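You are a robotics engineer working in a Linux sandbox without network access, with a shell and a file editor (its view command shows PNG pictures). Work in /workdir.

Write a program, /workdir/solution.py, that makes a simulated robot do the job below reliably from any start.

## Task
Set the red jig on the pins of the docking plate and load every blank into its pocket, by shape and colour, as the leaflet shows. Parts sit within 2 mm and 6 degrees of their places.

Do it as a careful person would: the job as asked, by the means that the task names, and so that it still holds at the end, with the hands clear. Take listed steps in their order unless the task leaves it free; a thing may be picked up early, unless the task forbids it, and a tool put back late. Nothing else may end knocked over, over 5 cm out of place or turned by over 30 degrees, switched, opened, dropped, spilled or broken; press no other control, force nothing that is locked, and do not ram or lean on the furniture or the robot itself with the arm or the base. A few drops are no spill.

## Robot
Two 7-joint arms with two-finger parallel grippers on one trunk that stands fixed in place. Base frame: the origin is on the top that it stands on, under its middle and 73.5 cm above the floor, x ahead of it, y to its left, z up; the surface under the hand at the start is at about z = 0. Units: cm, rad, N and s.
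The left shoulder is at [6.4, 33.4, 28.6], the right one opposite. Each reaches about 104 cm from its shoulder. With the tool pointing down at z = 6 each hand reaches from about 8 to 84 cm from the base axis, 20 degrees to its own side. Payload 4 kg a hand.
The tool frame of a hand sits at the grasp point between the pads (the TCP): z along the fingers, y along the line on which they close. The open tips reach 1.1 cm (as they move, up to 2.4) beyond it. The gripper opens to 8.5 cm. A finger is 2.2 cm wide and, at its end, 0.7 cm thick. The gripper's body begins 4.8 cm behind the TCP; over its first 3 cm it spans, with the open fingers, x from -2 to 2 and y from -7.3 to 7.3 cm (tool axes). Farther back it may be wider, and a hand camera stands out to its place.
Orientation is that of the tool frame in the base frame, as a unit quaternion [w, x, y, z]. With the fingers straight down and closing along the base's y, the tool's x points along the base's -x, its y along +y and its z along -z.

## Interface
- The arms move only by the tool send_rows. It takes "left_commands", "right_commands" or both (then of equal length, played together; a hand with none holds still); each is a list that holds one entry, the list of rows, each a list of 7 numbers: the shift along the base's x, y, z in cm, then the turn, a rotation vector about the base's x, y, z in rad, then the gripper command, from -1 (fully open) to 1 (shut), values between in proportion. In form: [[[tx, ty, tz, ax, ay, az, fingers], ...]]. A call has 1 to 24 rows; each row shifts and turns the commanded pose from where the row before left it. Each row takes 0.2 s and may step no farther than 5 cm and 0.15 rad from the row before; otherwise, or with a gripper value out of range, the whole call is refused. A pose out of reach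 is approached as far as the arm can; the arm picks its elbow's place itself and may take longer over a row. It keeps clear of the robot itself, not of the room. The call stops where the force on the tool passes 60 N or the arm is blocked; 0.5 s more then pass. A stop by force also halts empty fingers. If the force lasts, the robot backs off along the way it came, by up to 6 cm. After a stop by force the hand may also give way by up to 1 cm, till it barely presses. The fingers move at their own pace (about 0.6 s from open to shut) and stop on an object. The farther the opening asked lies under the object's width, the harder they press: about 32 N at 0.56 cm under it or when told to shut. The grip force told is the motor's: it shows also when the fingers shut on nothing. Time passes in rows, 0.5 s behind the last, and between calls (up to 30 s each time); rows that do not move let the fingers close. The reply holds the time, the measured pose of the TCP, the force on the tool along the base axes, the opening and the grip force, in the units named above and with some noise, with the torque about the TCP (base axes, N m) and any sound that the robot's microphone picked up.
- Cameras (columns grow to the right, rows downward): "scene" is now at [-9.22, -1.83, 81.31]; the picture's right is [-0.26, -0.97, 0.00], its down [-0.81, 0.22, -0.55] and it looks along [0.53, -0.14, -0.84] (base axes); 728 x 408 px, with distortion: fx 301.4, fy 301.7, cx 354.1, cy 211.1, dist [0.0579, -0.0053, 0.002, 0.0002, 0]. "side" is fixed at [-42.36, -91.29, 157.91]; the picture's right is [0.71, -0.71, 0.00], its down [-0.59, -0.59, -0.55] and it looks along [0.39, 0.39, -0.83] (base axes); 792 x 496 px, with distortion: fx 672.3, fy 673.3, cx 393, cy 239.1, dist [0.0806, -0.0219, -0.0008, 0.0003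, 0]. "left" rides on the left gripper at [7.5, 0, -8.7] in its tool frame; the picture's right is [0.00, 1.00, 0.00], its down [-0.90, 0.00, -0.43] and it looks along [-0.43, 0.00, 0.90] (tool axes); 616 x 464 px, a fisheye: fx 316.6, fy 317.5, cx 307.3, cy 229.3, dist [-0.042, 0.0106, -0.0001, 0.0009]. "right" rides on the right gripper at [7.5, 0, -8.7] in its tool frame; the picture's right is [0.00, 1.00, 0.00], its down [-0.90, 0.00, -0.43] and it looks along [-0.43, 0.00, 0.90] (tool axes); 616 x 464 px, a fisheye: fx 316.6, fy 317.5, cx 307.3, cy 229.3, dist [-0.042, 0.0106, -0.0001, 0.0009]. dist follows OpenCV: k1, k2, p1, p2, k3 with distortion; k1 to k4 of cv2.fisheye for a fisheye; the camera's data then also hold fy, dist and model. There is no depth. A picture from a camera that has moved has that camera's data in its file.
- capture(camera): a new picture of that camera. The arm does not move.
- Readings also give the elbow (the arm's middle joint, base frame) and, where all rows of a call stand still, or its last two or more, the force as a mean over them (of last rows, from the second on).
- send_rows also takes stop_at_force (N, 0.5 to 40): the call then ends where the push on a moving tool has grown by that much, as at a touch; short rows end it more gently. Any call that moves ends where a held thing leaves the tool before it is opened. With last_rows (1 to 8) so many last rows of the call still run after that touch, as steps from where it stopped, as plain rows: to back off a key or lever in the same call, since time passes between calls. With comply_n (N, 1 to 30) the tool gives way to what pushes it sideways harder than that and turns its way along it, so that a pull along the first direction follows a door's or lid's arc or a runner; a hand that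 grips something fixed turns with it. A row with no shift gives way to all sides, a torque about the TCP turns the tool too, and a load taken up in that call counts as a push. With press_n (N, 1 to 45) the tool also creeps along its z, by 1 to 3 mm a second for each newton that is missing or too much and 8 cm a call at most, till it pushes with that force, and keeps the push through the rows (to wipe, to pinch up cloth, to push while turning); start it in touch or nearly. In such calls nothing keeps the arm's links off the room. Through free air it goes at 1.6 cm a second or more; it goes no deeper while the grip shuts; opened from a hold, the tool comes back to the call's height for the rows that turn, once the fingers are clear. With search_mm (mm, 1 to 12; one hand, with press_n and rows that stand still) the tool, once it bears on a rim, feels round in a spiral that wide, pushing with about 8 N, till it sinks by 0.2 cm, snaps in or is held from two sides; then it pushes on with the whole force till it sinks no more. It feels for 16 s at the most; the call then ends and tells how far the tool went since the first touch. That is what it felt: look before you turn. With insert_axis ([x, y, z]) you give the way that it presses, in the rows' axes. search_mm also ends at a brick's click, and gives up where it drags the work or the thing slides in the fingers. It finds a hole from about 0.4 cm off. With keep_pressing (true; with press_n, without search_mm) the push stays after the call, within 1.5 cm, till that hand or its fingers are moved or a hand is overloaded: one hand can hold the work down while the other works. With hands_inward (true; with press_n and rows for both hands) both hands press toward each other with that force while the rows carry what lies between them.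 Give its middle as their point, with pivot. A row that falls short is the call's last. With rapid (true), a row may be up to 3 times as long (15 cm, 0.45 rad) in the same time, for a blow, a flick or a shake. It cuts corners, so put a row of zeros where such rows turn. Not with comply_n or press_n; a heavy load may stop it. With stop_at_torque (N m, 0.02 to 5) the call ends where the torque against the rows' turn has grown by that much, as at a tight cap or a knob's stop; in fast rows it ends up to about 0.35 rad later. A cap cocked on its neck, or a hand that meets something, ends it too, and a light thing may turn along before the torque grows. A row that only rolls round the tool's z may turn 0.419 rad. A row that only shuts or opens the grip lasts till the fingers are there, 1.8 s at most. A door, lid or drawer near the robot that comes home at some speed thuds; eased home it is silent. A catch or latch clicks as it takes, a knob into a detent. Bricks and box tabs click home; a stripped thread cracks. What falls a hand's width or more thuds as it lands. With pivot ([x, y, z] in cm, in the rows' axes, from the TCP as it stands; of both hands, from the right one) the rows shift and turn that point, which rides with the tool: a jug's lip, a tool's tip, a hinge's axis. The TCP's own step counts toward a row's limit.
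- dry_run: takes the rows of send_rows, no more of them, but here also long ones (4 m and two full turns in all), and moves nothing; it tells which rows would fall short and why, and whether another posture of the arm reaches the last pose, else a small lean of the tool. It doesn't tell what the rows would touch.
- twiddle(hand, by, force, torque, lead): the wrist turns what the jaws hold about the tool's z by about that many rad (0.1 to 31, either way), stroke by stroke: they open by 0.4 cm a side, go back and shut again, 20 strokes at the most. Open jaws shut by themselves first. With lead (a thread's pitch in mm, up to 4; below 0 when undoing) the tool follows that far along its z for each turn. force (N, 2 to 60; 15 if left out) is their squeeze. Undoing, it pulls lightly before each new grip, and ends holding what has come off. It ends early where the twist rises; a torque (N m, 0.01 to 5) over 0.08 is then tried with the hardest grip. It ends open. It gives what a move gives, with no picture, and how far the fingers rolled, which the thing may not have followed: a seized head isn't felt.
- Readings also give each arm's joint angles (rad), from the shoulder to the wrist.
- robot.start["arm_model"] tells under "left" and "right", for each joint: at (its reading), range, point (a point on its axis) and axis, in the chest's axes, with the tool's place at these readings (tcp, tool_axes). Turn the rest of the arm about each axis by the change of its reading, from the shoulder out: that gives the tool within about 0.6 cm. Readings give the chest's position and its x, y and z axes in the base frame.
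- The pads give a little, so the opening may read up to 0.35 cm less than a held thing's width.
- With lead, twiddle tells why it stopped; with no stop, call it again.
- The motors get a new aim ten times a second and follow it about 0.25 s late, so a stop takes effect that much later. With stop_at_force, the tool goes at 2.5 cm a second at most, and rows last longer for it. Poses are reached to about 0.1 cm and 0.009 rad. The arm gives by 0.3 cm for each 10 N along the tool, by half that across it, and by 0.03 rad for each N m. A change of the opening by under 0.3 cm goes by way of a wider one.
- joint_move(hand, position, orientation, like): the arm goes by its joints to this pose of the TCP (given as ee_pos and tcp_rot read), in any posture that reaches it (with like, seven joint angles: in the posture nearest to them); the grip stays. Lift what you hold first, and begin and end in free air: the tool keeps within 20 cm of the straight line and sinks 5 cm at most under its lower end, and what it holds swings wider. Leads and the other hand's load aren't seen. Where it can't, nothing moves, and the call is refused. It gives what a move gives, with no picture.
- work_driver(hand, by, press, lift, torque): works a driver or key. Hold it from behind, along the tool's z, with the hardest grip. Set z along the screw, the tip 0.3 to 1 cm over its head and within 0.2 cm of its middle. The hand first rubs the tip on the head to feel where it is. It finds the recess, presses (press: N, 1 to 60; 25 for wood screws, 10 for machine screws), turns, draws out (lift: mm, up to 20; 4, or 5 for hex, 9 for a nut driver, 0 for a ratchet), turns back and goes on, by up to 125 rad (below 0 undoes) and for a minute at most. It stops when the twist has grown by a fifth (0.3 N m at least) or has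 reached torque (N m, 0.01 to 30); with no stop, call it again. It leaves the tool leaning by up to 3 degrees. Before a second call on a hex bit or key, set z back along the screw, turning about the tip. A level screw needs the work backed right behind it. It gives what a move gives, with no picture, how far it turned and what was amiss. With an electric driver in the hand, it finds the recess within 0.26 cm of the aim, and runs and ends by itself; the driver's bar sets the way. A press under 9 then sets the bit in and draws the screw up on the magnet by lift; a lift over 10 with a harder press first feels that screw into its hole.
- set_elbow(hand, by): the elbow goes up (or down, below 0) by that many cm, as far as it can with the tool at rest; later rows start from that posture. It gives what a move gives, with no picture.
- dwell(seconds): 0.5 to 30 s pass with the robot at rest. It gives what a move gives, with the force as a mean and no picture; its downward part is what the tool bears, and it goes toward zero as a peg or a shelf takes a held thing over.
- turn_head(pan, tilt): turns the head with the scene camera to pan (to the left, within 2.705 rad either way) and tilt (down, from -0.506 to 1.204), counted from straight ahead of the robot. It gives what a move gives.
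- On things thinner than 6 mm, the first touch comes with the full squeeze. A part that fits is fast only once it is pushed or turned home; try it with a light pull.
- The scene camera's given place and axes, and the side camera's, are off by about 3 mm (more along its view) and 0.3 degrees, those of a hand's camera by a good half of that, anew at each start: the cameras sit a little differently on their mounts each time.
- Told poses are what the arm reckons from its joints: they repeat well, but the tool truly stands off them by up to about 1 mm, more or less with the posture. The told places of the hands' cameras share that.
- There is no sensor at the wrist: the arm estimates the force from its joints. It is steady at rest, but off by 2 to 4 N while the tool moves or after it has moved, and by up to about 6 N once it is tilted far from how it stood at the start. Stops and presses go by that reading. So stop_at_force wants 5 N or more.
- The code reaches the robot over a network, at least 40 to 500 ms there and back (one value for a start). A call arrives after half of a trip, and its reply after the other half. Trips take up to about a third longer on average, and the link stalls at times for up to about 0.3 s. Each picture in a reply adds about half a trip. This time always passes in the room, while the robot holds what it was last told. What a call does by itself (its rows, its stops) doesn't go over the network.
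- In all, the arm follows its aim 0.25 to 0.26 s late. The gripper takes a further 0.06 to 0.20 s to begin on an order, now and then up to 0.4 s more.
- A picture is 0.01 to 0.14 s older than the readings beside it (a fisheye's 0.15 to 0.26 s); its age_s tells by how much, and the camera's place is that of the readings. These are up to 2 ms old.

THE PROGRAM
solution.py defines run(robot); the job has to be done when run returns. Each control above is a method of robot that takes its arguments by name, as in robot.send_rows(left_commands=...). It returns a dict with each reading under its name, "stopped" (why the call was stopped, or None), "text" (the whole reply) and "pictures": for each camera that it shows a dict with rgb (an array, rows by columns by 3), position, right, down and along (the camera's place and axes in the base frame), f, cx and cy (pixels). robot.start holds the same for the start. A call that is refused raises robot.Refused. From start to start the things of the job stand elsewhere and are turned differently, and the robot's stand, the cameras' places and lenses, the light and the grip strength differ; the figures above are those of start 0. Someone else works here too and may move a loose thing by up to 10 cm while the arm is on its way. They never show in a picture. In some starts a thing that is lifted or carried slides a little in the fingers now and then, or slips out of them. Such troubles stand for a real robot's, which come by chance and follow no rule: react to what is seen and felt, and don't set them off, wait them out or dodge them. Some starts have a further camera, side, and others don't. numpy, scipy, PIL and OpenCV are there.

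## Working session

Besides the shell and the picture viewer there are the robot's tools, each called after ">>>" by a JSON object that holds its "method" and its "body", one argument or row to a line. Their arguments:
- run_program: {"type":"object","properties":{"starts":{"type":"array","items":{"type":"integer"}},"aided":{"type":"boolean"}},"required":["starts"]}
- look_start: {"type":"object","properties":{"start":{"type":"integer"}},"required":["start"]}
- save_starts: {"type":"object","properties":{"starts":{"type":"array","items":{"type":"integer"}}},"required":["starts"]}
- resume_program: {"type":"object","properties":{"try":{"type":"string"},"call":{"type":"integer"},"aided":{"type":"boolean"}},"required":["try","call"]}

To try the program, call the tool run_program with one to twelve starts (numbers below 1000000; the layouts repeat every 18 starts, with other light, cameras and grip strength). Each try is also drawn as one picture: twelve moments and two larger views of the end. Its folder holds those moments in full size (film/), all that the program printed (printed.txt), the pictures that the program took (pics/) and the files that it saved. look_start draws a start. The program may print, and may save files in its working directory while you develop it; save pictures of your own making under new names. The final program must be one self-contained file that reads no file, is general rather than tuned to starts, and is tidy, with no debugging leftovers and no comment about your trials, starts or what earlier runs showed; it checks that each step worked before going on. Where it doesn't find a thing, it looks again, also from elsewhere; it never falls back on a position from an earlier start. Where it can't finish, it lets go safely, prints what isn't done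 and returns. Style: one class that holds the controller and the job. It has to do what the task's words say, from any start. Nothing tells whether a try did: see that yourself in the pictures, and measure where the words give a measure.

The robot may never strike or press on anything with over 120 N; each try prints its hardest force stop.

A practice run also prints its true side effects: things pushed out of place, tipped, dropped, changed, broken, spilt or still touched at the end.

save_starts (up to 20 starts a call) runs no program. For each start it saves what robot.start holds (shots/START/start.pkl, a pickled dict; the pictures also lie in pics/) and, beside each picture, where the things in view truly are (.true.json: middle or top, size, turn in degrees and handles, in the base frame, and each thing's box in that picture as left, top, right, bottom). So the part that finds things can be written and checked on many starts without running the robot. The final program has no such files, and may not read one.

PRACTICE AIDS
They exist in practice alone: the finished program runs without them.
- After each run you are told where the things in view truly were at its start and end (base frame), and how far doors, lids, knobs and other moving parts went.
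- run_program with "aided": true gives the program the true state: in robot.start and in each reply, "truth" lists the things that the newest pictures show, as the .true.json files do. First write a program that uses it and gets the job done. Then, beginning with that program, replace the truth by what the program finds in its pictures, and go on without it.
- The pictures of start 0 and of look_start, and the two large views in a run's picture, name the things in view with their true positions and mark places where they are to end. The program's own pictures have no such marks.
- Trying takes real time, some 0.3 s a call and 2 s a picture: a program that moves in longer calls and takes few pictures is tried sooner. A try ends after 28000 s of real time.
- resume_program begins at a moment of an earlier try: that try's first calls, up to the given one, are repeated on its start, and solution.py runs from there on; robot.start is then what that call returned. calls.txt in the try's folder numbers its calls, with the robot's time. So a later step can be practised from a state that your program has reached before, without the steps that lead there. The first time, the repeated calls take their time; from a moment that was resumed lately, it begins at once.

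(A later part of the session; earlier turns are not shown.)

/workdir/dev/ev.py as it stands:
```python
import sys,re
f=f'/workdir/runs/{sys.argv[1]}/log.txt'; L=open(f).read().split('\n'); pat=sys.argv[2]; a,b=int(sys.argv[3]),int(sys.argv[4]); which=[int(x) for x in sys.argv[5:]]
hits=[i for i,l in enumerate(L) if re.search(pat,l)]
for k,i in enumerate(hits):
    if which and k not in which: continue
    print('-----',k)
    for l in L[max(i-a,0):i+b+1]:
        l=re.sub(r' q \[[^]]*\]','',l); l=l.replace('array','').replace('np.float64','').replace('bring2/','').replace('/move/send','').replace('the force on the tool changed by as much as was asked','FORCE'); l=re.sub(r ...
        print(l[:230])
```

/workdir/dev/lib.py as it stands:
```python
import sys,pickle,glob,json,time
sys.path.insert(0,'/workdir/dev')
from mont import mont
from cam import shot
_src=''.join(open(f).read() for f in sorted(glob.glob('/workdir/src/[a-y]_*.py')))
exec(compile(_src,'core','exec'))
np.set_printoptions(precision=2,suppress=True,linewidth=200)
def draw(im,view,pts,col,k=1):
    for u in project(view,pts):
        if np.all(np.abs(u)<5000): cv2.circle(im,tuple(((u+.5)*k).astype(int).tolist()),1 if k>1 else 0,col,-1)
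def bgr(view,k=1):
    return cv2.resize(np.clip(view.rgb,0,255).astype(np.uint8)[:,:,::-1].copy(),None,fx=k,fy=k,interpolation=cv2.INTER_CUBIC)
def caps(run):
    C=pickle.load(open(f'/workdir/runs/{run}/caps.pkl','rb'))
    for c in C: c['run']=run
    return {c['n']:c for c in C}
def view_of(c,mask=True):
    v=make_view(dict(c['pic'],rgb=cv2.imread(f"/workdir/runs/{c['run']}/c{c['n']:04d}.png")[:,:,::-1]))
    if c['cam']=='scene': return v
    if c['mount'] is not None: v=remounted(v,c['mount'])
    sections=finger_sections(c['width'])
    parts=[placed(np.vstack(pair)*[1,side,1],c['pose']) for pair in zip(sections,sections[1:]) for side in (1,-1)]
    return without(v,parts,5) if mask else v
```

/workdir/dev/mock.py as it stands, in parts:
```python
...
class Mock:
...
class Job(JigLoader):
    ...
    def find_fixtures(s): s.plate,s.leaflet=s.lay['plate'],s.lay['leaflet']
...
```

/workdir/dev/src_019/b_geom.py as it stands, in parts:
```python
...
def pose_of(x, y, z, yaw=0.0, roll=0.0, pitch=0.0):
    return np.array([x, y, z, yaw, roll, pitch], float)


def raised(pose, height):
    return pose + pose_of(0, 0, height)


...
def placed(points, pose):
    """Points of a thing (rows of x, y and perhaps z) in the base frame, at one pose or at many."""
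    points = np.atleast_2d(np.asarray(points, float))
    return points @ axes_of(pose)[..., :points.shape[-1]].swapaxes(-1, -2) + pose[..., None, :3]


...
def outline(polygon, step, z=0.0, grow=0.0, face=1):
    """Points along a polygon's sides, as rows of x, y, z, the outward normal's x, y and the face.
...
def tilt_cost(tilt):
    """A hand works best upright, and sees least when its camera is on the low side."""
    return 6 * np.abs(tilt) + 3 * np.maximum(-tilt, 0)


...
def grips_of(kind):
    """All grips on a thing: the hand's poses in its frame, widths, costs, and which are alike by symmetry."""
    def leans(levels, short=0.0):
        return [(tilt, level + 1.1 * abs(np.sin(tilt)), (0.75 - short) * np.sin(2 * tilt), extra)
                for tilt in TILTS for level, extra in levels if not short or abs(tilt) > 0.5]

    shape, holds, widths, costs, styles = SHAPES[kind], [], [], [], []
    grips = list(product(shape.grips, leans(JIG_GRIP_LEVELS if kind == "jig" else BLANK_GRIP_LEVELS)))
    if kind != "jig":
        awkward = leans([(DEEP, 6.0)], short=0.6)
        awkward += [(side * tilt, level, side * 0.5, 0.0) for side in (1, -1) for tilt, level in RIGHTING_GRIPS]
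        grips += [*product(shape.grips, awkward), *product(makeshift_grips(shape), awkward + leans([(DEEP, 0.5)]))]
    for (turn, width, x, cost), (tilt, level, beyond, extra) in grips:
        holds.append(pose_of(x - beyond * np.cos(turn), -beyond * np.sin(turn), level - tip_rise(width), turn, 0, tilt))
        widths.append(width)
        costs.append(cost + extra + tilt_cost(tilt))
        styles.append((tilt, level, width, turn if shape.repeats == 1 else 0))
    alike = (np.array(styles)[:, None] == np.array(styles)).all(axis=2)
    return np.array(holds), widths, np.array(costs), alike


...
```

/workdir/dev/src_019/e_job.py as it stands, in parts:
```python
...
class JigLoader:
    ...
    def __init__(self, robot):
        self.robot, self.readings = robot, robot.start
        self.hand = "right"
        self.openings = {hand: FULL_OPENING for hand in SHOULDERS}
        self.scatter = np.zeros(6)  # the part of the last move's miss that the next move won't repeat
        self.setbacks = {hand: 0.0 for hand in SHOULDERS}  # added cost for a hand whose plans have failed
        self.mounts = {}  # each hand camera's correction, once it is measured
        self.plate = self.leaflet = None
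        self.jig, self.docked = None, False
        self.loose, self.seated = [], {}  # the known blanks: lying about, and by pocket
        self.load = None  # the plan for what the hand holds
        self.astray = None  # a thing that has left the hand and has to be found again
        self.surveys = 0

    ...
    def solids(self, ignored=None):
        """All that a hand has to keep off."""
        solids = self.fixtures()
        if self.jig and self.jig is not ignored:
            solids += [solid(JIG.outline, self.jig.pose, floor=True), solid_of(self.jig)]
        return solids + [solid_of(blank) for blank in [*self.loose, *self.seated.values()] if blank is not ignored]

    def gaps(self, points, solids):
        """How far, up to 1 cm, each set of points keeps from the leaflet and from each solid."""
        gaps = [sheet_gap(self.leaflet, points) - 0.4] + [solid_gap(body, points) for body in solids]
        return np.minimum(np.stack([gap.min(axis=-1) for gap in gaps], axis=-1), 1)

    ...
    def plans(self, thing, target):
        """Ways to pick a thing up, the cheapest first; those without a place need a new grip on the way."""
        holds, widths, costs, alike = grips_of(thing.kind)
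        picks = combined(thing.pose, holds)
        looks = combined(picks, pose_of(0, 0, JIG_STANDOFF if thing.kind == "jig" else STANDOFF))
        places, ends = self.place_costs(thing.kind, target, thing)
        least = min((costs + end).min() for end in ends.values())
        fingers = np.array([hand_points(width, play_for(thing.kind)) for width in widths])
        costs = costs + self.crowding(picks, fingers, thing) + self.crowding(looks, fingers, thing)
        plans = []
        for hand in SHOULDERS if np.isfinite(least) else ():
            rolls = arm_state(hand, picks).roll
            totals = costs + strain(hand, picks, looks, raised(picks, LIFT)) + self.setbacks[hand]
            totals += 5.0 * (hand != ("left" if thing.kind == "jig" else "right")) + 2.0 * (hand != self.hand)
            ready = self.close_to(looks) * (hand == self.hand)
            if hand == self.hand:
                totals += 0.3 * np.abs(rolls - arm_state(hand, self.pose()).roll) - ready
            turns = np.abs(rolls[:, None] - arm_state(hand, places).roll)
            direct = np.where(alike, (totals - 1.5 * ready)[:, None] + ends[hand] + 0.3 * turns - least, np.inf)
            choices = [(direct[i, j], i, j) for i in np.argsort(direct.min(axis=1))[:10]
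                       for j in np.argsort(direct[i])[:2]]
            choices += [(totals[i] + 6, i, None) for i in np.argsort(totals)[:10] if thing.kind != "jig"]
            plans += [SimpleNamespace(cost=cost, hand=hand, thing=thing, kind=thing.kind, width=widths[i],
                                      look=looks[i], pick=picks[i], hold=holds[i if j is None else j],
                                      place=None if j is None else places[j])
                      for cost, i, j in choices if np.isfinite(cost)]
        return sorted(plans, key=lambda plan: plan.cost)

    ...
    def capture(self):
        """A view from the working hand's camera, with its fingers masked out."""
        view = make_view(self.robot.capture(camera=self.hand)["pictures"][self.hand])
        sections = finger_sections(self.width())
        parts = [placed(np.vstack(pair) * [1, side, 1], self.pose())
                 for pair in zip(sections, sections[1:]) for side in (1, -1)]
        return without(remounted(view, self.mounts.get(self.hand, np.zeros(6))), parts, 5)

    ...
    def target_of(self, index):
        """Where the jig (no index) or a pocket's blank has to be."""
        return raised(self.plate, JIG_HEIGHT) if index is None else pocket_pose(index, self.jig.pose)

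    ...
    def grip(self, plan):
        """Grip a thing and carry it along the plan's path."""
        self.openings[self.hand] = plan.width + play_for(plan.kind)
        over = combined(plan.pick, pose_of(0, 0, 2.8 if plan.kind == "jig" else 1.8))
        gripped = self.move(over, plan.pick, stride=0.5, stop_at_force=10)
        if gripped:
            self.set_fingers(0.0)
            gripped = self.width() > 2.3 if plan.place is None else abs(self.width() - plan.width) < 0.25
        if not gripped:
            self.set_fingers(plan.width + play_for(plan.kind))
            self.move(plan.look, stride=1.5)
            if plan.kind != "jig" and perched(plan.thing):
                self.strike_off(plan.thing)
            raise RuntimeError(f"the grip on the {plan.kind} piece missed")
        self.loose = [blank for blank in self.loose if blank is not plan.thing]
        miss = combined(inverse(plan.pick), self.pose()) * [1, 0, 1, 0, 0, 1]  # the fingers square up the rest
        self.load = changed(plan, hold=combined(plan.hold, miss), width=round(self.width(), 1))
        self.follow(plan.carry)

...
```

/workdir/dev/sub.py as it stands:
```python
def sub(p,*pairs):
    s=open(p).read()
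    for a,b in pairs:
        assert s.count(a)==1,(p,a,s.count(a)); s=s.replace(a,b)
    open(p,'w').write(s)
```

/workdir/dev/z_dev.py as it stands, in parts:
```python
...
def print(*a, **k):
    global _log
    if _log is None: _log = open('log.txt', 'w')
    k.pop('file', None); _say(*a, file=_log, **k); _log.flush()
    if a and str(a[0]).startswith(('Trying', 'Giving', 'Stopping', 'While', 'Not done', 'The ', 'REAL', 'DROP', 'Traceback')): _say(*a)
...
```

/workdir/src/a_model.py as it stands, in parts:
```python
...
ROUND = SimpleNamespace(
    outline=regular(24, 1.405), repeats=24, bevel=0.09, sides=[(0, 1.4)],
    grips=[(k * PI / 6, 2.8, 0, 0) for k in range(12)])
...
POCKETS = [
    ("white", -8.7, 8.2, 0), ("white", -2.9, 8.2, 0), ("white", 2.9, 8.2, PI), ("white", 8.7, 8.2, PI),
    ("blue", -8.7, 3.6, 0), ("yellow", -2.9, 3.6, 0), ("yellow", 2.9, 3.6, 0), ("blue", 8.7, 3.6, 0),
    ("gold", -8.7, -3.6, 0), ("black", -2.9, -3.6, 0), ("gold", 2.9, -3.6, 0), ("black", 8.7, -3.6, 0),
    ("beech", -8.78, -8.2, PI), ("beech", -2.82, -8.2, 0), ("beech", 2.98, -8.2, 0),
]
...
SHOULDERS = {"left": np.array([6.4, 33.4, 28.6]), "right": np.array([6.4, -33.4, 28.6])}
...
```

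View /tmp/m.png

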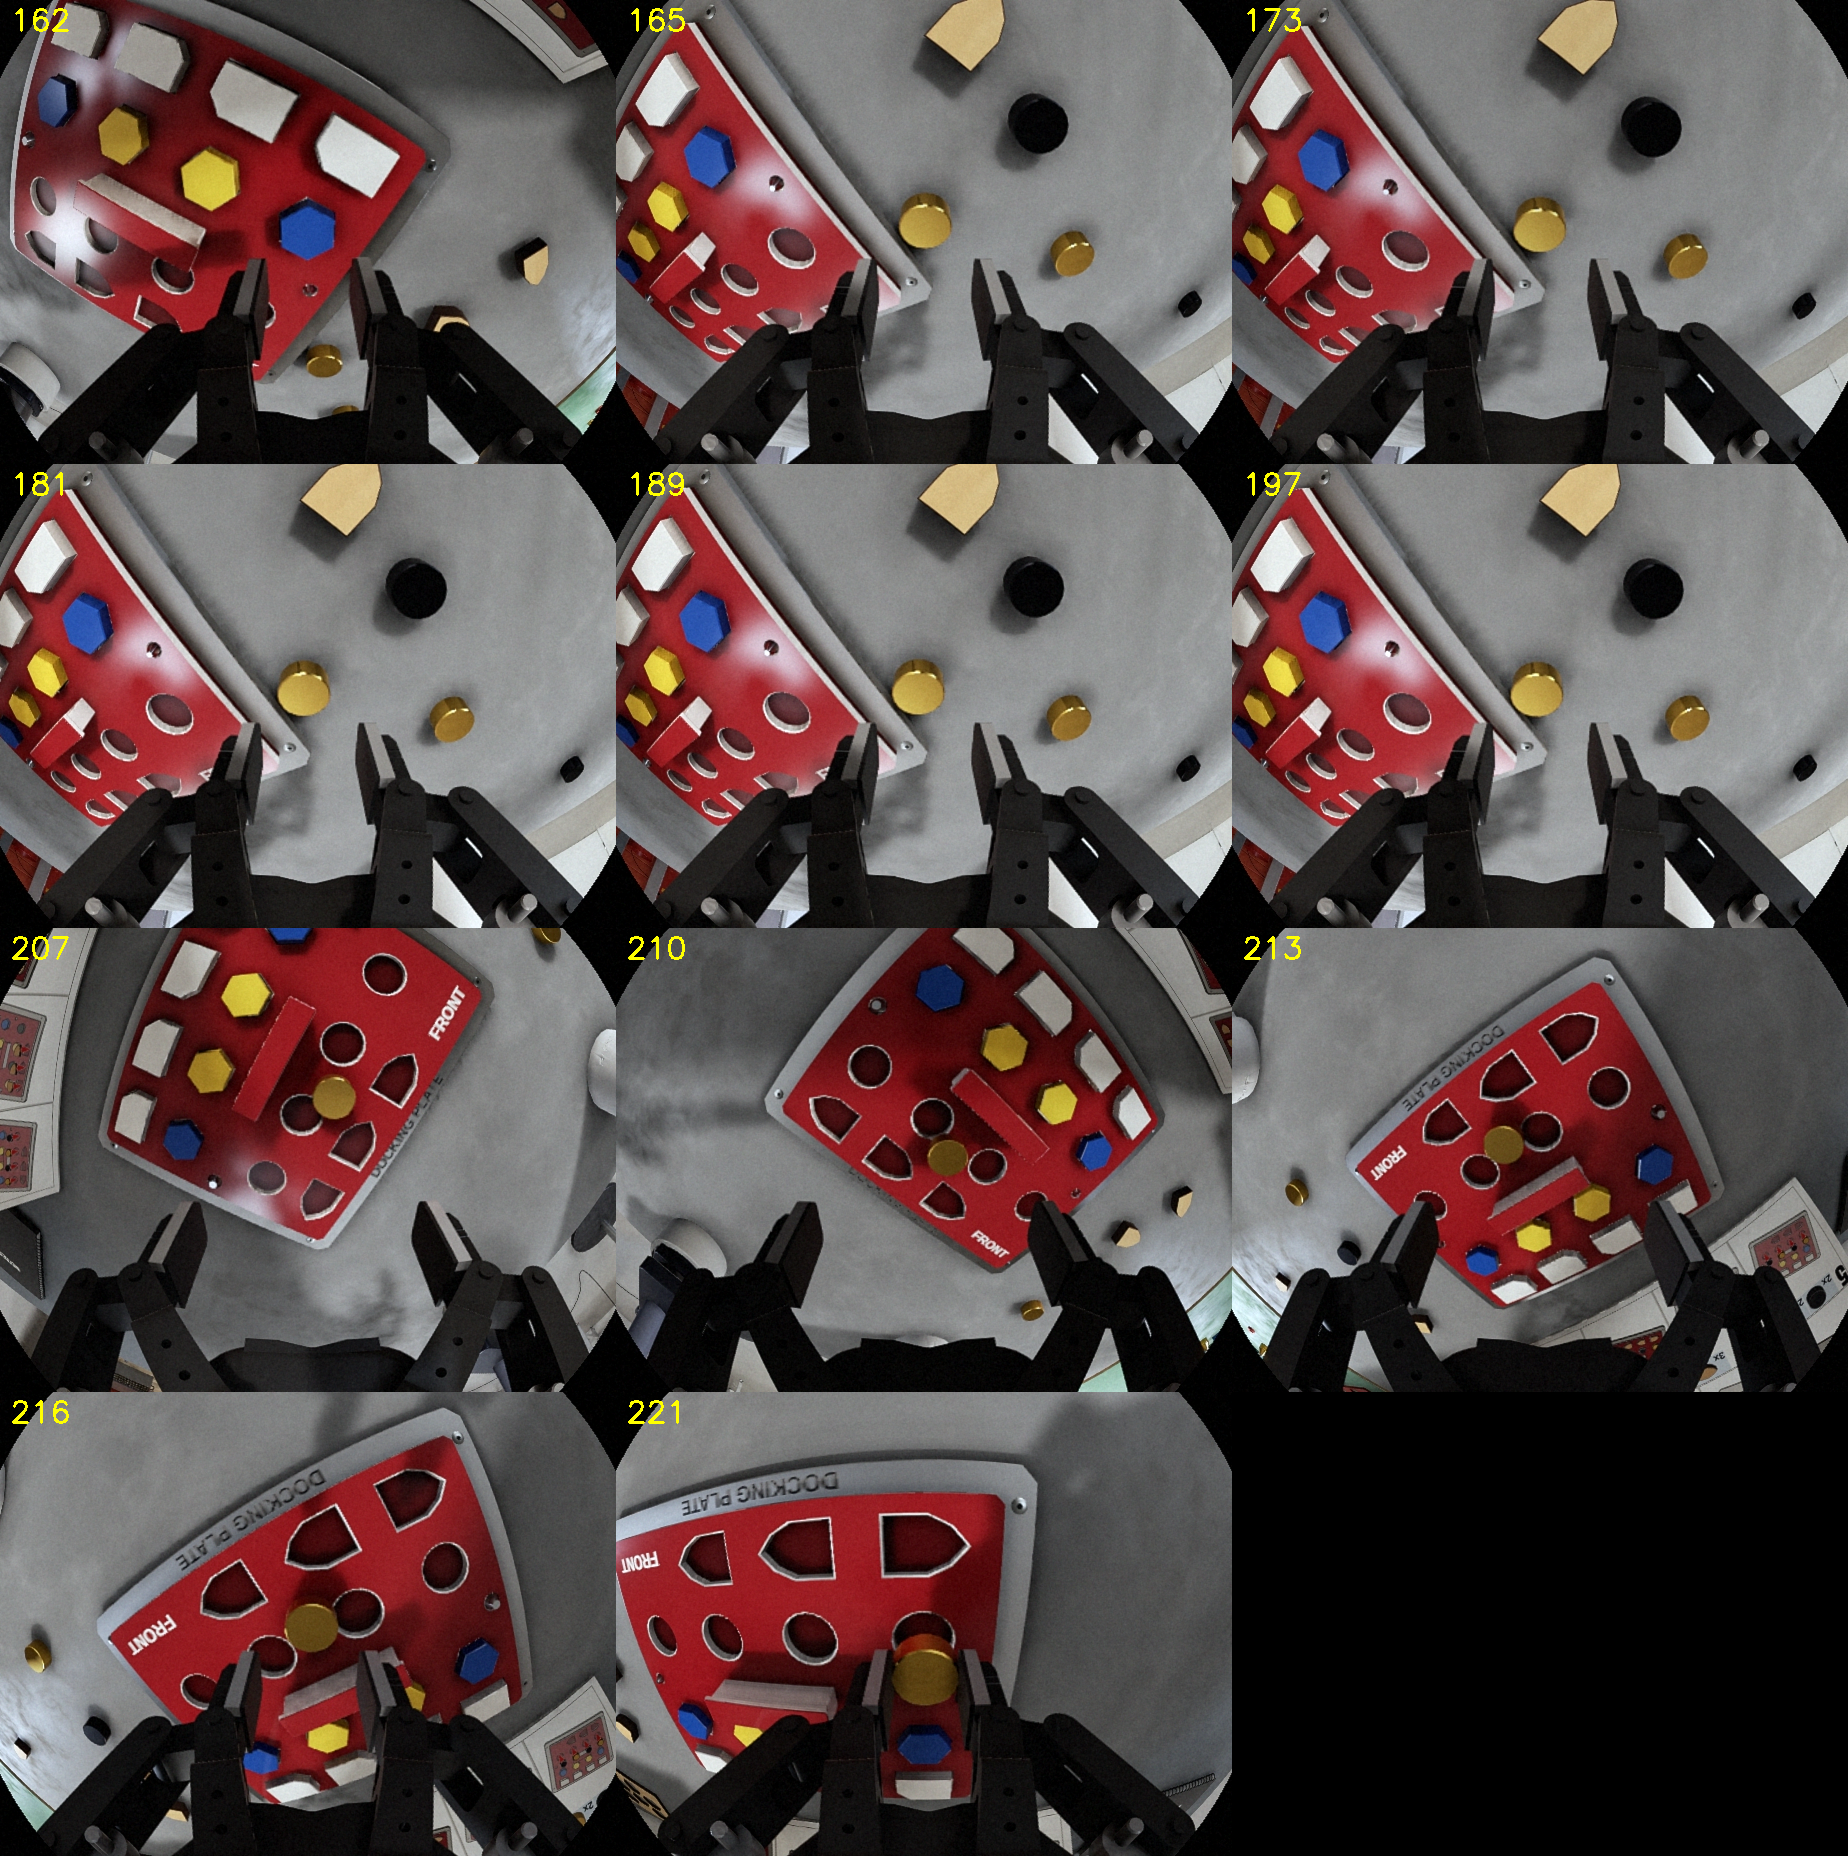

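```bash
cd /workdir && cat > solution.py <<'E'
def run(robot):
    print({k: v for k, v in robot.start.items() if k.startswith(('right', 'stopped', 'time'))})
    print(robot.start['text'][:600])
    r = robot.dwell(seconds=1.0)
    print({k: v for k, v in r.items() if k.startswith(('right', 'stopped', 'time'))})
    robot.capture(camera='right')
E
for r in 018_start3014 018_start3020; do python dev/ev.py $r 'missed' 8 1 | cut -c1-260; done
```

```text
----- 0
 [80] t160/196 take/follow r 12 [ 50.703 -16.405 5.09 2.085 -0.004 -0.005] w 3.81 F [1.6, 0.4, -0.4] 
 [81] capture right bring/take/observe/capture
MAP white(51,-17)0.88 white(45,-27)0.83 blue(44,-21)0.75 gold(29,-20)0.72 black(35,-17)0.60 yellow(37,-34)0.90 beech(15,-37)0.86 beech(41,-9)0.81 beech(34,-8)0.85 gold(27,-8)0.83 yellow(22,-21)0.86 black(15,-14)0.69
PLAN ('white', 'right', -2.2, 2.6, ([ 50.64, -16.59, 0.7 , 2.08, 0. , 0. ]), ([44.17, 8.05, 1.9 , 1.57, 0. , 0. ]), '')
 [83] t165/202 take/grip r 11 [ 50.639 -16.571 0.7 2.085 0.002 0.004] w 3.81 F [0.5, -0.1, 1.9] 
 [84] t166/204 take/grip/set_fingers/send r 2 [ 50.642 -16.556 0.7 2.085 0.001 0.003] w 0.0 F [1.0, -1.0, 1.4] 
 [85] t167/204 take/grip/set_fingers/send r 2 [ 50.632 -16.566 0.7 2.085 0.001 0.003] w 3.81 F [1.6, -0.5, 0.9] 
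 [86] t169/206 take/grip r 3 [ 50.652 -16.606 5.15 2.085 0.001 0.003] w 3.81 F [0.8, -0.2, -1.0] 
Trying again: the grip on the white piece missed.
PLAN ('white', 'right', -2.2, 2.6, ([ 50.64, -16.59, 0.7 , 2.08, 0. , 0. ]), ([44.17, 8.05, 1.9 , 1.57, 0. , 0. ]), '')
----- 0
 [49] t118/148 take/follow r 12 [ 46.336 -28.954 5.04 2.698 -0.002 -0.002] w 3.84 F [1.2, 0.4, 2.6] 
 [50] capture right bring/take/observe/capture
MAP yellow(35,-41)0.88 white(46,-29)0.85 white(57,-22)0.85 beech(50,-21)0.83 blue(44,-35)0.72 beech(38,-10)0.91 gold(24,-11)0.90 white(32,-17)0.88 yellow(32,-11)0.83 white(16,-16)0.81 blue(45,-10)0.77 gold(30,-23)0.74 black(17,-33
PLAN ('white', 'right', -2.1, 2.6, ([ 46.31, -29.04, 0.7 , 2.7 , 0. , 0. ]), ([44.26, 14.62, 1.9 , -1.57, 0. , 0. ]), '')
 [52] t123/159 take/grip r 11 [ 46.366 -29.084 0.71 2.698 -0.002 -0.002] w 3.84 F [-0.2, -0.1, 1.1] 
 [53] t125/160 take/grip/set_fingers/send r 2 [ 46.356 -29.084 0.69 2.698 -0.002 -0.002] w 0.0 F [-0.8, 0.2, 1.0] 
 [54] t126/162 take/grip/set_fingers/send r 2 [ 46.356 -29.084 0.69 2.698 -0.002 -0.002] w 3.81 F [-0.4, 0.2, 1.0] 
 [55] t128/163 take/grip r 3 [ 46.357 -29.011 5.1 2.698 0.003 0.005] w 3.81 F [1.5, 2.8, -0.1] 
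Trying again: the grip on the white piece missed.
PLAN ('white', 'right', -2.1, 2.6, ([ 46.31, -29.04, 0.7 , 2.7 , 0. , 0. ]), ([44.28, 14.59, 1.9 , -1.57, 0. , 0. ]), '')
```

>>> {"method": "resume_program", "body": {
  "try": "019_start4011",
  "call": 168
}}

```text
start 4011: the program ran to its end; ended at 314 s after 2 calls; force stops 0; side effects: jig blank is still touched; picture: runs/020_start4011/film.png
truly, at the start (base frame, cm): red jig middle [31.9, 26.7, 1.7], turned -77.0 degrees; white name blank middle [38.1, -58.1, 0.7], turned 95.0 degrees; white name blank middle [19.2, -20.8, 0.7], turned -10.0 degrees; white name blank middle [53.0, -39.0, 0.7], turned -11.0 degrees; white name blank middle [34.0, -44.0, 0.7], turned -5.0 degrees; blue hexagon blank middle [44.6, -33.6, 0.7], turned 86.0 degrees; yellow hexagon blank middle [29.5, -54.1, 0.7], turned -50.0 degrees; yellow hexagon blank middle [23.5, -44.6, 0.7], turned -172.0 degrees; blue hexagon blank middle [50.2, -46.7, 0.7], turned 21.0 degrees; gold round blank middle [22.5, -37.2, 0.7], turned 76.0 degrees; black round blank middle [6.5, -49.4, 0.7], turned 104.0 degrees; gold round blank middle [29.5, -30.1, 0.7], turned -66.0 degrees; black round blank middle [31.8, -37.8, 0.7], turned -92.0 degrees; beech shield blank middle [45.2, -40.1, 0.7], turned -121.0 degrees; beech shield blank middle [29.1, -59.9, 0.7], turned -74.0 degrees; beech shield blank middle [37.5, -37.0, 0.7], turned -69.0 degrees
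truly, at the end (base frame, cm): red jig middle [36.0, -14.0, 2.5], turned -90.0 degrees; white name blank middle [44.1, -5.4, 1.9], turned -90.0 degrees; white name blank middle [44.2, -22.7, 1.9], turned 90.0 degrees; white name blank middle [44.2, -17.0, 1.9], turned 90.0 degrees; white name blank middle [44.2, -11.2, 1.9], turned -90.0 degrees; blue hexagon blank middle [39.6, -22.8, 1.9], turned 30.0 degrees; yellow hexagon blank middle [39.6, -11.2, 1.9], turned -90.0 degrees; yellow hexagon blank middle [39.6, -16.9, 1.9], turned 30.0 degrees; blue hexagon blank middle [39.5, -5.3, 1.9], turned 90.0 degrees; gold round blank middle [22.5, -37.2, 0.7], turned 76.0 degrees; black round blank middle [6.5, -49.4, 0.7], turned 104.0 degrees; gold round blank middle [29.5, -30.2, 0.7], turned -65.0 degrees; black round blank middle [31.8, -37.8, 0.7], turned -92.0 degrees; beech shield blank middle [45.2, -40.1, 0.7], turned -121.0 degrees; beech shield blank middle [29.1, -59.9, 0.7], turned -74.0 degrees; beech shield blank middle [37.5, -37.0, 0.7], turned -69.0 degrees
{'stopped': None, 'time_s': 312.0, 'right_ee_pos': [29.79, -30.31, 3.91], 'right_tcp_rot': [-0.022, 0.962, -0.26, -0.079], 'right_contact_force': [1.0, -1.8, 12.0], 'right_mean force': [0.89, -1.68, 8.22], 'right_torque': [0.17, -0.08, 0.01], 'right_grip_width': 0.0, 'right_grip_force': 31.8, 'right_joint angles': [0.058, 0.522, 0.077, 2.393, -0.319, 0.389, -0.213], 'right_elbow': [26.99, -32.3, 65.0], "right joints allow a turn about the tool's z of": [3.84, -5.061]}
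time_s: 312.0
left_ee_pos: [45.99, 47.99, 30.29]
left_tcp_rot: [0.002, 0.708, -0.706, 0.001]
left_contact_force: [0.9, -0.8, 0.9]
left_mean force: [0.76, -0.95, 0.71]
left_torque: [0.19, 0.25, 0.07]
left_grip_width: 2.52
left_grip_force: 0.1
left_joint angles: [-0.272, 0.295, 0.124, 1.522, -0.04, 1.33, 1.969]
left_elbow: [17.71, 36.8, 68.8]
right_ee_pos: [29.79, -30.31, 3.91]
right_tcp_rot: [-0.022, 0.962, -0.26, -0.079]
right_contact_force: [1.0, -1.8, 12.0]
right_mean force: [0.89, -1.68, 8.22]
right_torque: [0.17, -0.08, 0.01]
right_grip_width: 0.0
right_grip_force: 31.8
right_joint angles:
{'stopped': None, 'time_s': 313.6, 'right_ee_pos': [29.8, -30.31, 3.91], 'right_tcp_rot': [-0.022, 0.962, -0.26, -0.079], 'right_contact_force': [0.8, -1.7, 12.0], 'right_mean force': [0.93, -1.75, 12.01], 'right_torque': [0.17, -0.11, 0.0], 'right_grip_width': 0.0, 'right_grip_force': 32.2, 'right_joint angles': [0.058, 0.522, 0.077, 2.393, -0.319, 0.389, -0.213], 'right_elbow': [26.99, -32.3, 65.0]}
```

```bash
cd /workdir && cp dev/final_019.py solution.py && cat > dev/caps.py <<'E'
import sys,glob,cv2,numpy as np,json
run,lo,hi=sys.argv[1],int(sys.argv[2]),int(sys.argv[3])
L=[l.split() for l in open(f'runs/{run}/calls.txt')]
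caps=[int(l[0]) for l in L if l[-1]=='capture']
m=dict(zip(caps,sorted(f for f in glob.glob(f'runs/{run}/pics/*.png') if '/000_' not in f)))
ims=[]
for c in [c for c in m if lo<=c<=hi]:
    im=cv2.resize(cv2.imread(m[c]),(462,348),interpolation=cv2.INTER_AREA); cv2.putText(im,str(c),(10,30),0,1,(0,255,255),2); ims.append(im)
while len(ims)%4: ims.append(ims[0]*0)
cv2.imwrite(sys.argv[4],np.vstack([np.hstack(ims[i:i+4]) for i in range(0,len(ims),4)]))
E
for r in 019_start4015 019_start4004; do echo $r; python - $r <<'E'
import sys
L=[l.split() for l in open(f'/workdir/runs/{sys.argv[1]}/calls.txt')]
s=''.join(l[-1][0] if l[-1]!='set_elbow' else 'e' for l in L)
import re
for m in re.finditer(r'ds{4,}',s): print(m.start()+1, m.group(), [L[i][1] for i in range(m.start(),m.end())])
E
done
```

```text
019_start4015
199 dssss ['471.5', '474.8', '476.7', '478.5', '480.1']
019_start4004
28 dssss ['60.1', '65.5', '67.0', '72.4', '73.4']
136 dssssss ['289.1', '291.9', '293.3', '296.3', '297.7', '299.5', '301.1']
215 dssssss ['424.3', '427.1', '428.7', '431.2', '432.6', '434.4', '435.8']
239 dssssss ['470.3', '473.0', '475.9', '477.1', '479.3', '481.1', '482.6']
260 dssssss ['507.8', '510.6', '512.0', '514.5', '515.9', '517.7', '519.3']
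279 dssss ['539.8', '542.6', '543.9', '545.3', '546.5']
330 dssssss ['622.4', '624.8', '627.6', '628.8', '631.0', '632.8', '634.2']
```

```bash
cd /workdir && python dev/caps.py 019_start4015 196 216 /tmp/a.png && python dev/caps.py 019_start4004 256 300 /tmp/b.png && python -c "
import cv2,numpy as np
cv2.imwrite('/tmp/m.png',np.vstack([cv2.imread('/tmp/a.png'),cv2.imread('/tmp/b.png')]))"
```

```text
(no output)
```

View /tmp/m.png

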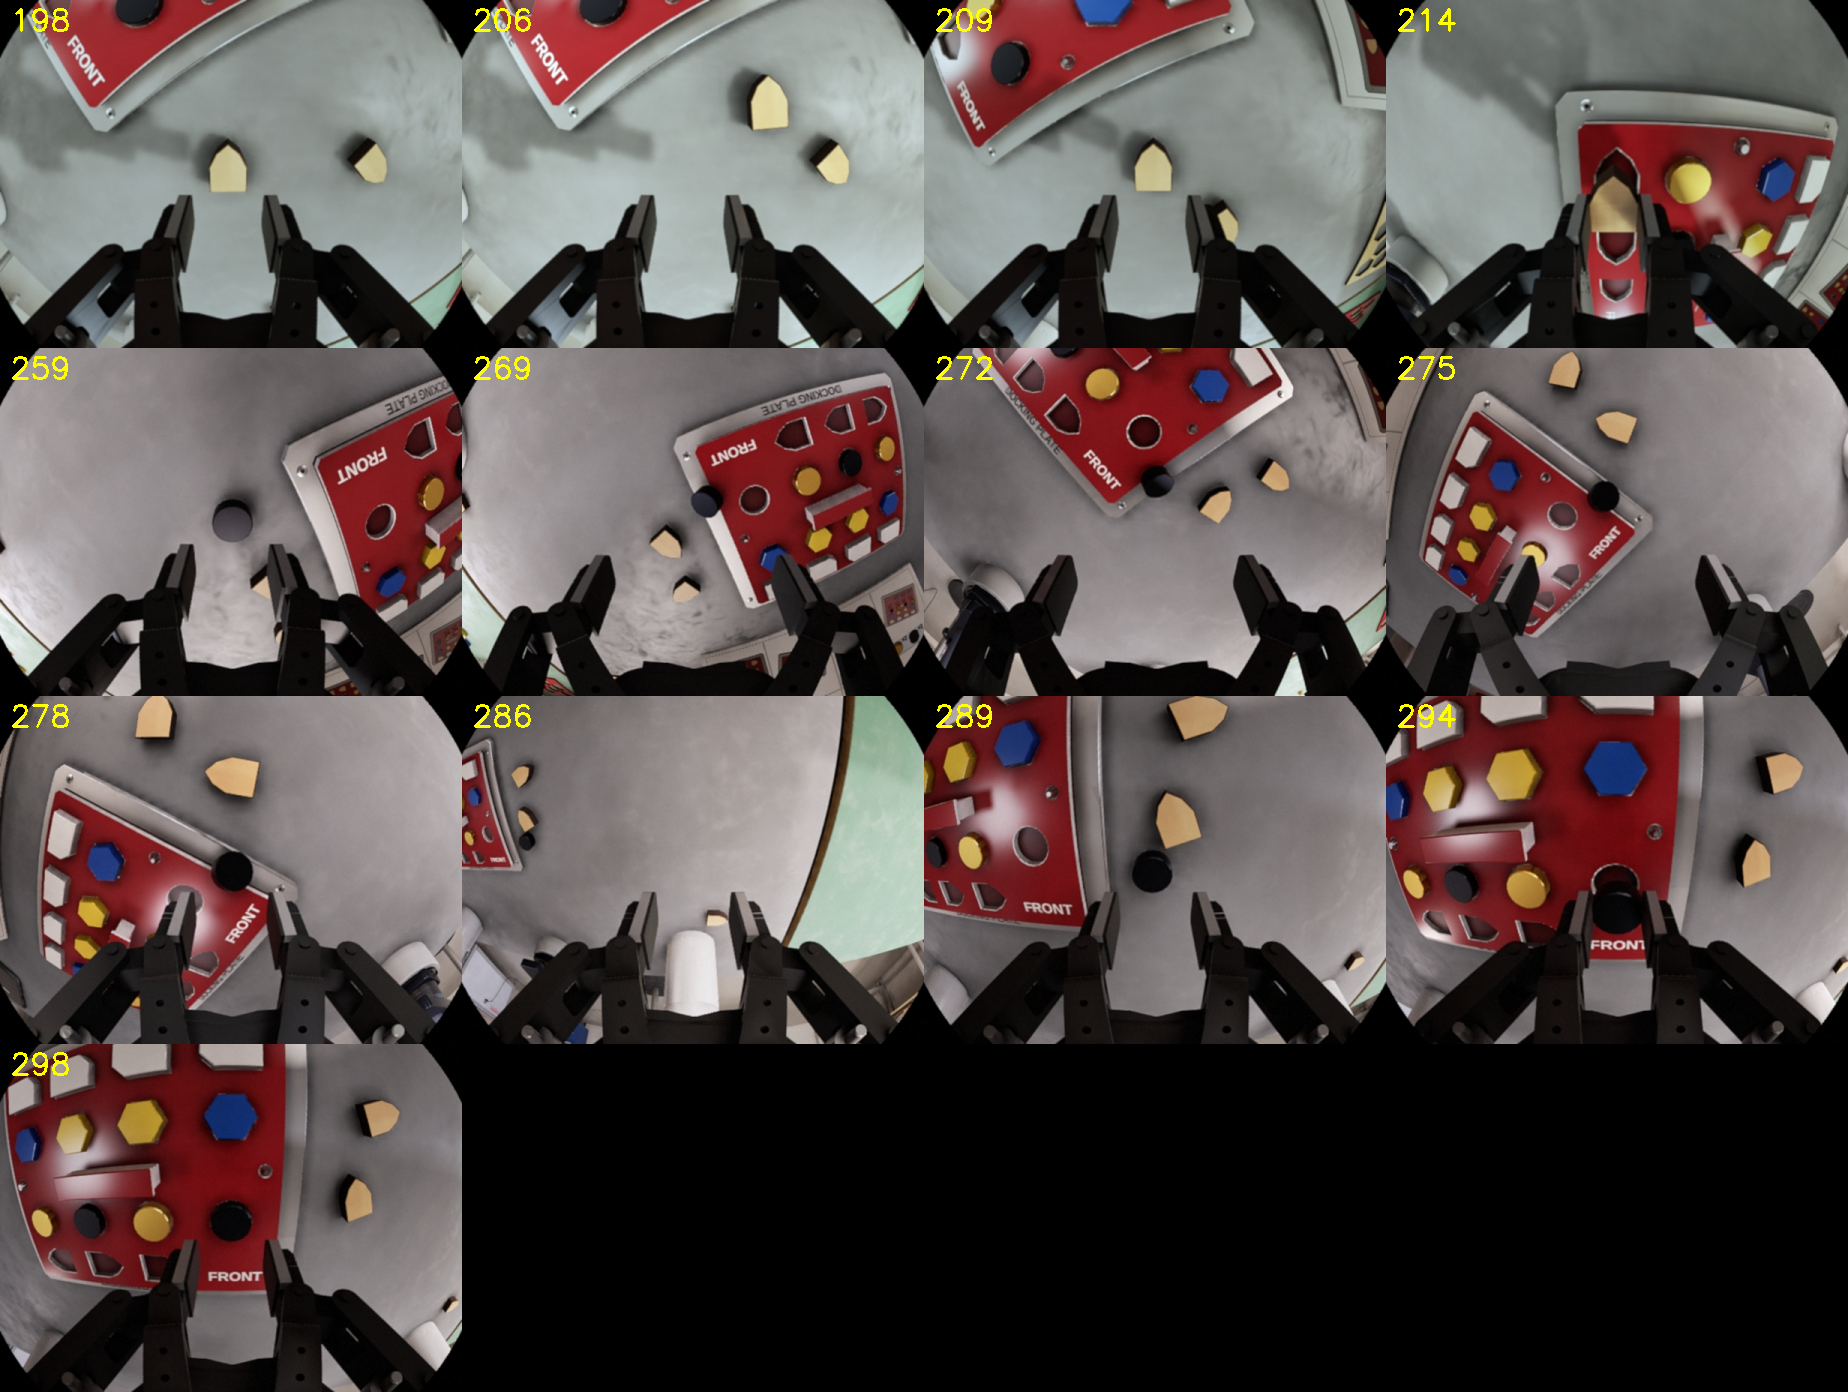

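```bash
cd /workdir && python - <<'E'
import sys; sys.path.insert(0,'dev')
from sub import sub
sub('src/b_geom.py',
('''        costs.append(cost + extra + tilt_cost(tilt))
''','''        bite = beyond * np.tan(tilt) - level  # how far the fingers reach down the middle of a side
        costs.append(cost + extra + tilt_cost(tilt) + 8 * (shape is ROUND and bite < 0.35))
'''))
sub('src/e_job.py',
('''        self.mounts = {}  #''','''        self.misses = []  # the hand's poses at grips that have failed
        self.mounts = {}  #'''),
('''        plans = []
        for hand in SHOULDERS if''','''        for miss in self.misses:
            costs += 6 * (np.abs(picks - miss) < [1, 1, 0.12, np.inf, np.inf, 0.08]).all(axis=1)
        plans = []
        for hand in SHOULDERS if'''),
('''        if not gripped:
''','''        if not gripped:
            self.misses.append(plan.pick)
'''))
E
dev/build.sh && awk 'length>120{print FILENAME": "FNR": "length}' src/*.py; cat dev/t22.py; python - <<'E'
import sys; sys.path.insert(0,'/workdir')
import solution as s, numpy as np
h,w,c,a=s.grips_of('gold')
seen=set()
for hh,cc in zip(h,c):
    k=(round(hh[5],2),round(hh[2],2),round(float(cc),1))
    if k not in seen: seen.add(k); sys.stdout.write(str(tuple(map(float,k)))+' ')
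E
```

```text
1651 solution.py
"""How often has a lone blank no plan?"""
from mock import *
rng=np.random.default_rng(int(sys.argv[1])); N=int(sys.argv[2]); res=[]
for n in range(18):
    lay=L[n]; R=Mock(lay,0); J=Job(R,lay); R.job=J; J.find_fixtures()
    J.jig=SimpleNamespace(kind='jig',pose=raised(J.plate,1.0))
    B=[t for t in R.things if t.kind!='jig']
    for k in range(N):
        t=B[rng.integers(15)]; idx=[i for i,p in enumerate(POCKETS) if p[0]==t.kind][-1]
        J.seated={i:SimpleNamespace(kind=POCKETS[i][0],pose=J.target_of(i)) for i in range(idx)}
        while True:
            a=rng.uniform(0,2*PI); p=t.pose+pose_of(*(rng.uniform(2,10)*np.array([np.cos(a),np.sin(a)])),0,rng.uniform(-PI,PI))
            J.loose=[]
            if J.gaps(placed(outline(SHAPES[t.kind].outline,.3)[:,:2],raised(p,-1))[None],J.solids()).min()>0.0 and J.on_bench(p): break
        b=SimpleNamespace(kind=t.kind,pose=p,score=1,pixel=0); J.loose=[b]
        P=J.plans(b,J.target_of(idx))
        res.append((n,t.kind,p[:4],P[0].cost if P else np.inf,P[0].width if P else 0))
        if not P or P[0].width not in (2.6,2.8,3.8): print(n,t.kind,p[:4],'rel',seen_from(J.plate,p)[:2],'foot %.1f'%np.hypot(p[0]-6,p[1]+33),'mast %.1f'%np.hypot(*p[:2]),'sheet %.1f'%sheet_gap(J.leaflet,p[:3]), (round(P[0].cost,1),P[0].hand,P[0].pick[[2,5]],P[0].width,P[0].place is not None) if P else 'NONE',flush=True)
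c=np.array([r[3] for r in res]); print(len(c),'none',np.isinf(c).sum(),'>10',(c>10).sum())
(0.0, -0.72, 0.0) (0.0, -0.47, 2.0) (0.0, -1.07, 0.5) (0.17, -0.53, 1.0) (0.17, -0.28, 11.0) (0.17, -0.88, 1.5) (-0.17, -0.53, 1.5) (-0.17, -0.28, 11.5) (-0.17, -0.88, 2.0) (0.35, -0.34, 2.1) (0.35, -0.09, 12.1) (0.35, -0.69, 2.6) (-0.35, -0.34, 3.1) (-0.35, -0.09, 13.1) (-0.35, -0.69, 3.6) (0.52, -0.17, 3.1) (0.52, 0.08, 13.1) (0.52, -0.52, 3.6) (-0.52, -0.17, 4.7) (-0.52, 0.08, 14.7) (-0.52, -0.52, 5.2) (0.78, 0.06, 4.7) (0.78, 0.31, 6.7) (0.78, -0.29, 5.2) (-0.78, 0.06, 7.0) (-0.78, 0.31, 9.0) (-0.78, -0.29, 7.5) (0.52, -0.52, 9.1) (-0.52, -0.52, 10.7) (0.78, -0.29, 10.7) (-0.78, -0.29, 13.0) (1.57, -0.72, 9.4) (2.36, -1.17, 14.1) (-1.57, -0.72, 14.1) (-2.36, -1.17, 21.2) 
```

```bash
cd /workdir && cat > dev/t23.py <<'E'
"""Which grips do round blanks next to the plate get?"""
from mock import *
from collections import Counter
rng=np.random.default_rng(1); C=Counter()
for n in range(18):
    lay=L[n]; R=Mock(lay,0); J=Job(R,lay); R.job=J; J.find_fixtures()
    J.jig=SimpleNamespace(kind='jig',pose=raised(J.plate,1.0))
    for k in range(12):
        idx=int(rng.integers(8,12)); kind=POCKETS[idx][0]
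        J.seated={i:SimpleNamespace(kind=POCKETS[i][0],pose=J.target_of(i)) for i in range(idx)}
        g=1.45+rng.uniform(0,1.2)
        loc=(14+g,rng.uniform(-12,12)) if k%2 else (rng.uniform(-8,14),-12-g)
        p=pose_of(*placed([loc],J.plate)[0,:2],1.4)
        J.loose=[]
        if J.gaps(placed(outline(ROUND.outline,.3)[:,:2],raised(p,-1))[None],J.solids()).min()<=0: continue
        b=SimpleNamespace(kind=kind,pose=p,score=1,pixel=0); J.loose=[b]
        P=J.plans(b,J.target_of(idx))
        C[(P[0].hand,round(float(P[0].pick[5]),2),round(float(P[0].pick[2]-1.4),2),P[0].place is not None) if P else None]+=1
for k,v in C.most_common(): print(k,v)
E
timeout 550 python dev/t23.py
```

```text
('right', 0.0, -0.72, True) 171
('right', 0.17, -0.53, True) 13
('right', 0.0, -0.47, True) 11
('right', -0.35, -0.34, True) 6
('right', -0.17, -0.53, True) 4
('right', -0.52, -0.17, True) 4
('left', 0.78, 0.06, True) 2
('left', -0.17, -0.53, True) 1
('left', 0.78, 0.31, True) 1
('right', -0.78, 0.06, False) 1
```

>>> {"method": "run_program", "body": {
  "starts": [4011]
}}

```text
start 4011: the program ran to its end; ended at 538 s after 303 calls; force stops 0; side effects: none; picture: runs/021_start4011/film.png
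truly, at the start (base frame, cm): red jig middle [31.9, 26.7, 1.7], turned -77.0 degrees; white name blank middle [38.1, -58.1, 0.7], turned 95.0 degrees; white name blank middle [19.2, -20.8, 0.7], turned -10.0 degrees; white name blank middle [53.0, -39.0, 0.7], turned -11.0 degrees; white name blank middle [34.0, -44.0, 0.7], turned -5.0 degrees; blue hexagon blank middle [44.6, -33.6, 0.7], turned 86.0 degrees; yellow hexagon blank middle [29.5, -54.1, 0.7], turned -50.0 degrees; yellow hexagon blank middle [23.5, -44.6, 0.7], turned -172.0 degrees; blue hexagon blank middle [50.2, -46.7, 0.7], turned 21.0 degrees; gold round blank middle [22.5, -37.2, 0.7], turned 76.0 degrees; black round blank middle [6.5, -49.4, 0.7], turned 104.0 degrees; gold round blank middle [29.5, -30.1, 0.7], turned -66.0 degrees; black round blank middle [31.8, -37.8, 0.7], turned -92.0 degrees; beech shield blank middle [45.2, -40.1, 0.7], turned -121.0 degrees; beech shield blank middle [29.1, -59.9, 0.7], turned -74.0 degrees; beech shield blank middle [37.5, -37.0, 0.7], turned -69.0 degrees
truly, at the end (base frame, cm): red jig middle [36.0, -14.0, 2.5], turned -90.0 degrees; white name blank middle [44.1, -5.4, 1.9], turned -90.0 degrees; white name blank middle [44.1, -22.7, 1.9], turned 90.0 degrees; white name blank middle [44.1, -16.9, 1.9], turned 90.0 degrees; white name blank middle [44.2, -11.1, 1.9], turned -90.0 degrees; blue hexagon blank middle [39.5, -22.7, 1.9], turned 30.0 degrees; yellow hexagon blank middle [39.6, -11.1, 1.9], turned -90.0 degrees; yellow hexagon blank middle [39.5, -16.9, 1.9], turned 30.0 degrees; blue hexagon blank middle [39.6, -5.4, 1.9], turned 90.0 degrees; gold round blank middle [32.3, -16.9, 1.9], turned 106.0 degrees; black round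 blank middle [32.4, -22.7, 1.9], turned -163.0 degrees; gold round blank middle [32.4, -5.3, 1.9], turned -7.0 degrees; black round blank middle [32.4, -11.1, 1.9], turned -62.0 degrees; beech shield blank middle [27.7, -11.2, 1.9], turned -90.0 degrees; beech shield blank middle [27.8, -5.2, 1.9], turned 90.0 degrees; beech shield blank middle [27.7, -17.0, 1.9], turned -90.0 degrees
Trying again: the grip on the white piece missed.
Trying again: the black piece slipped out of the fingers.
The black blank of pocket 12 doesn't seem to sit right.
The jig is docked and loaded.
REAL 734 s, calls 303, cpu 55, mem 202 MB
```

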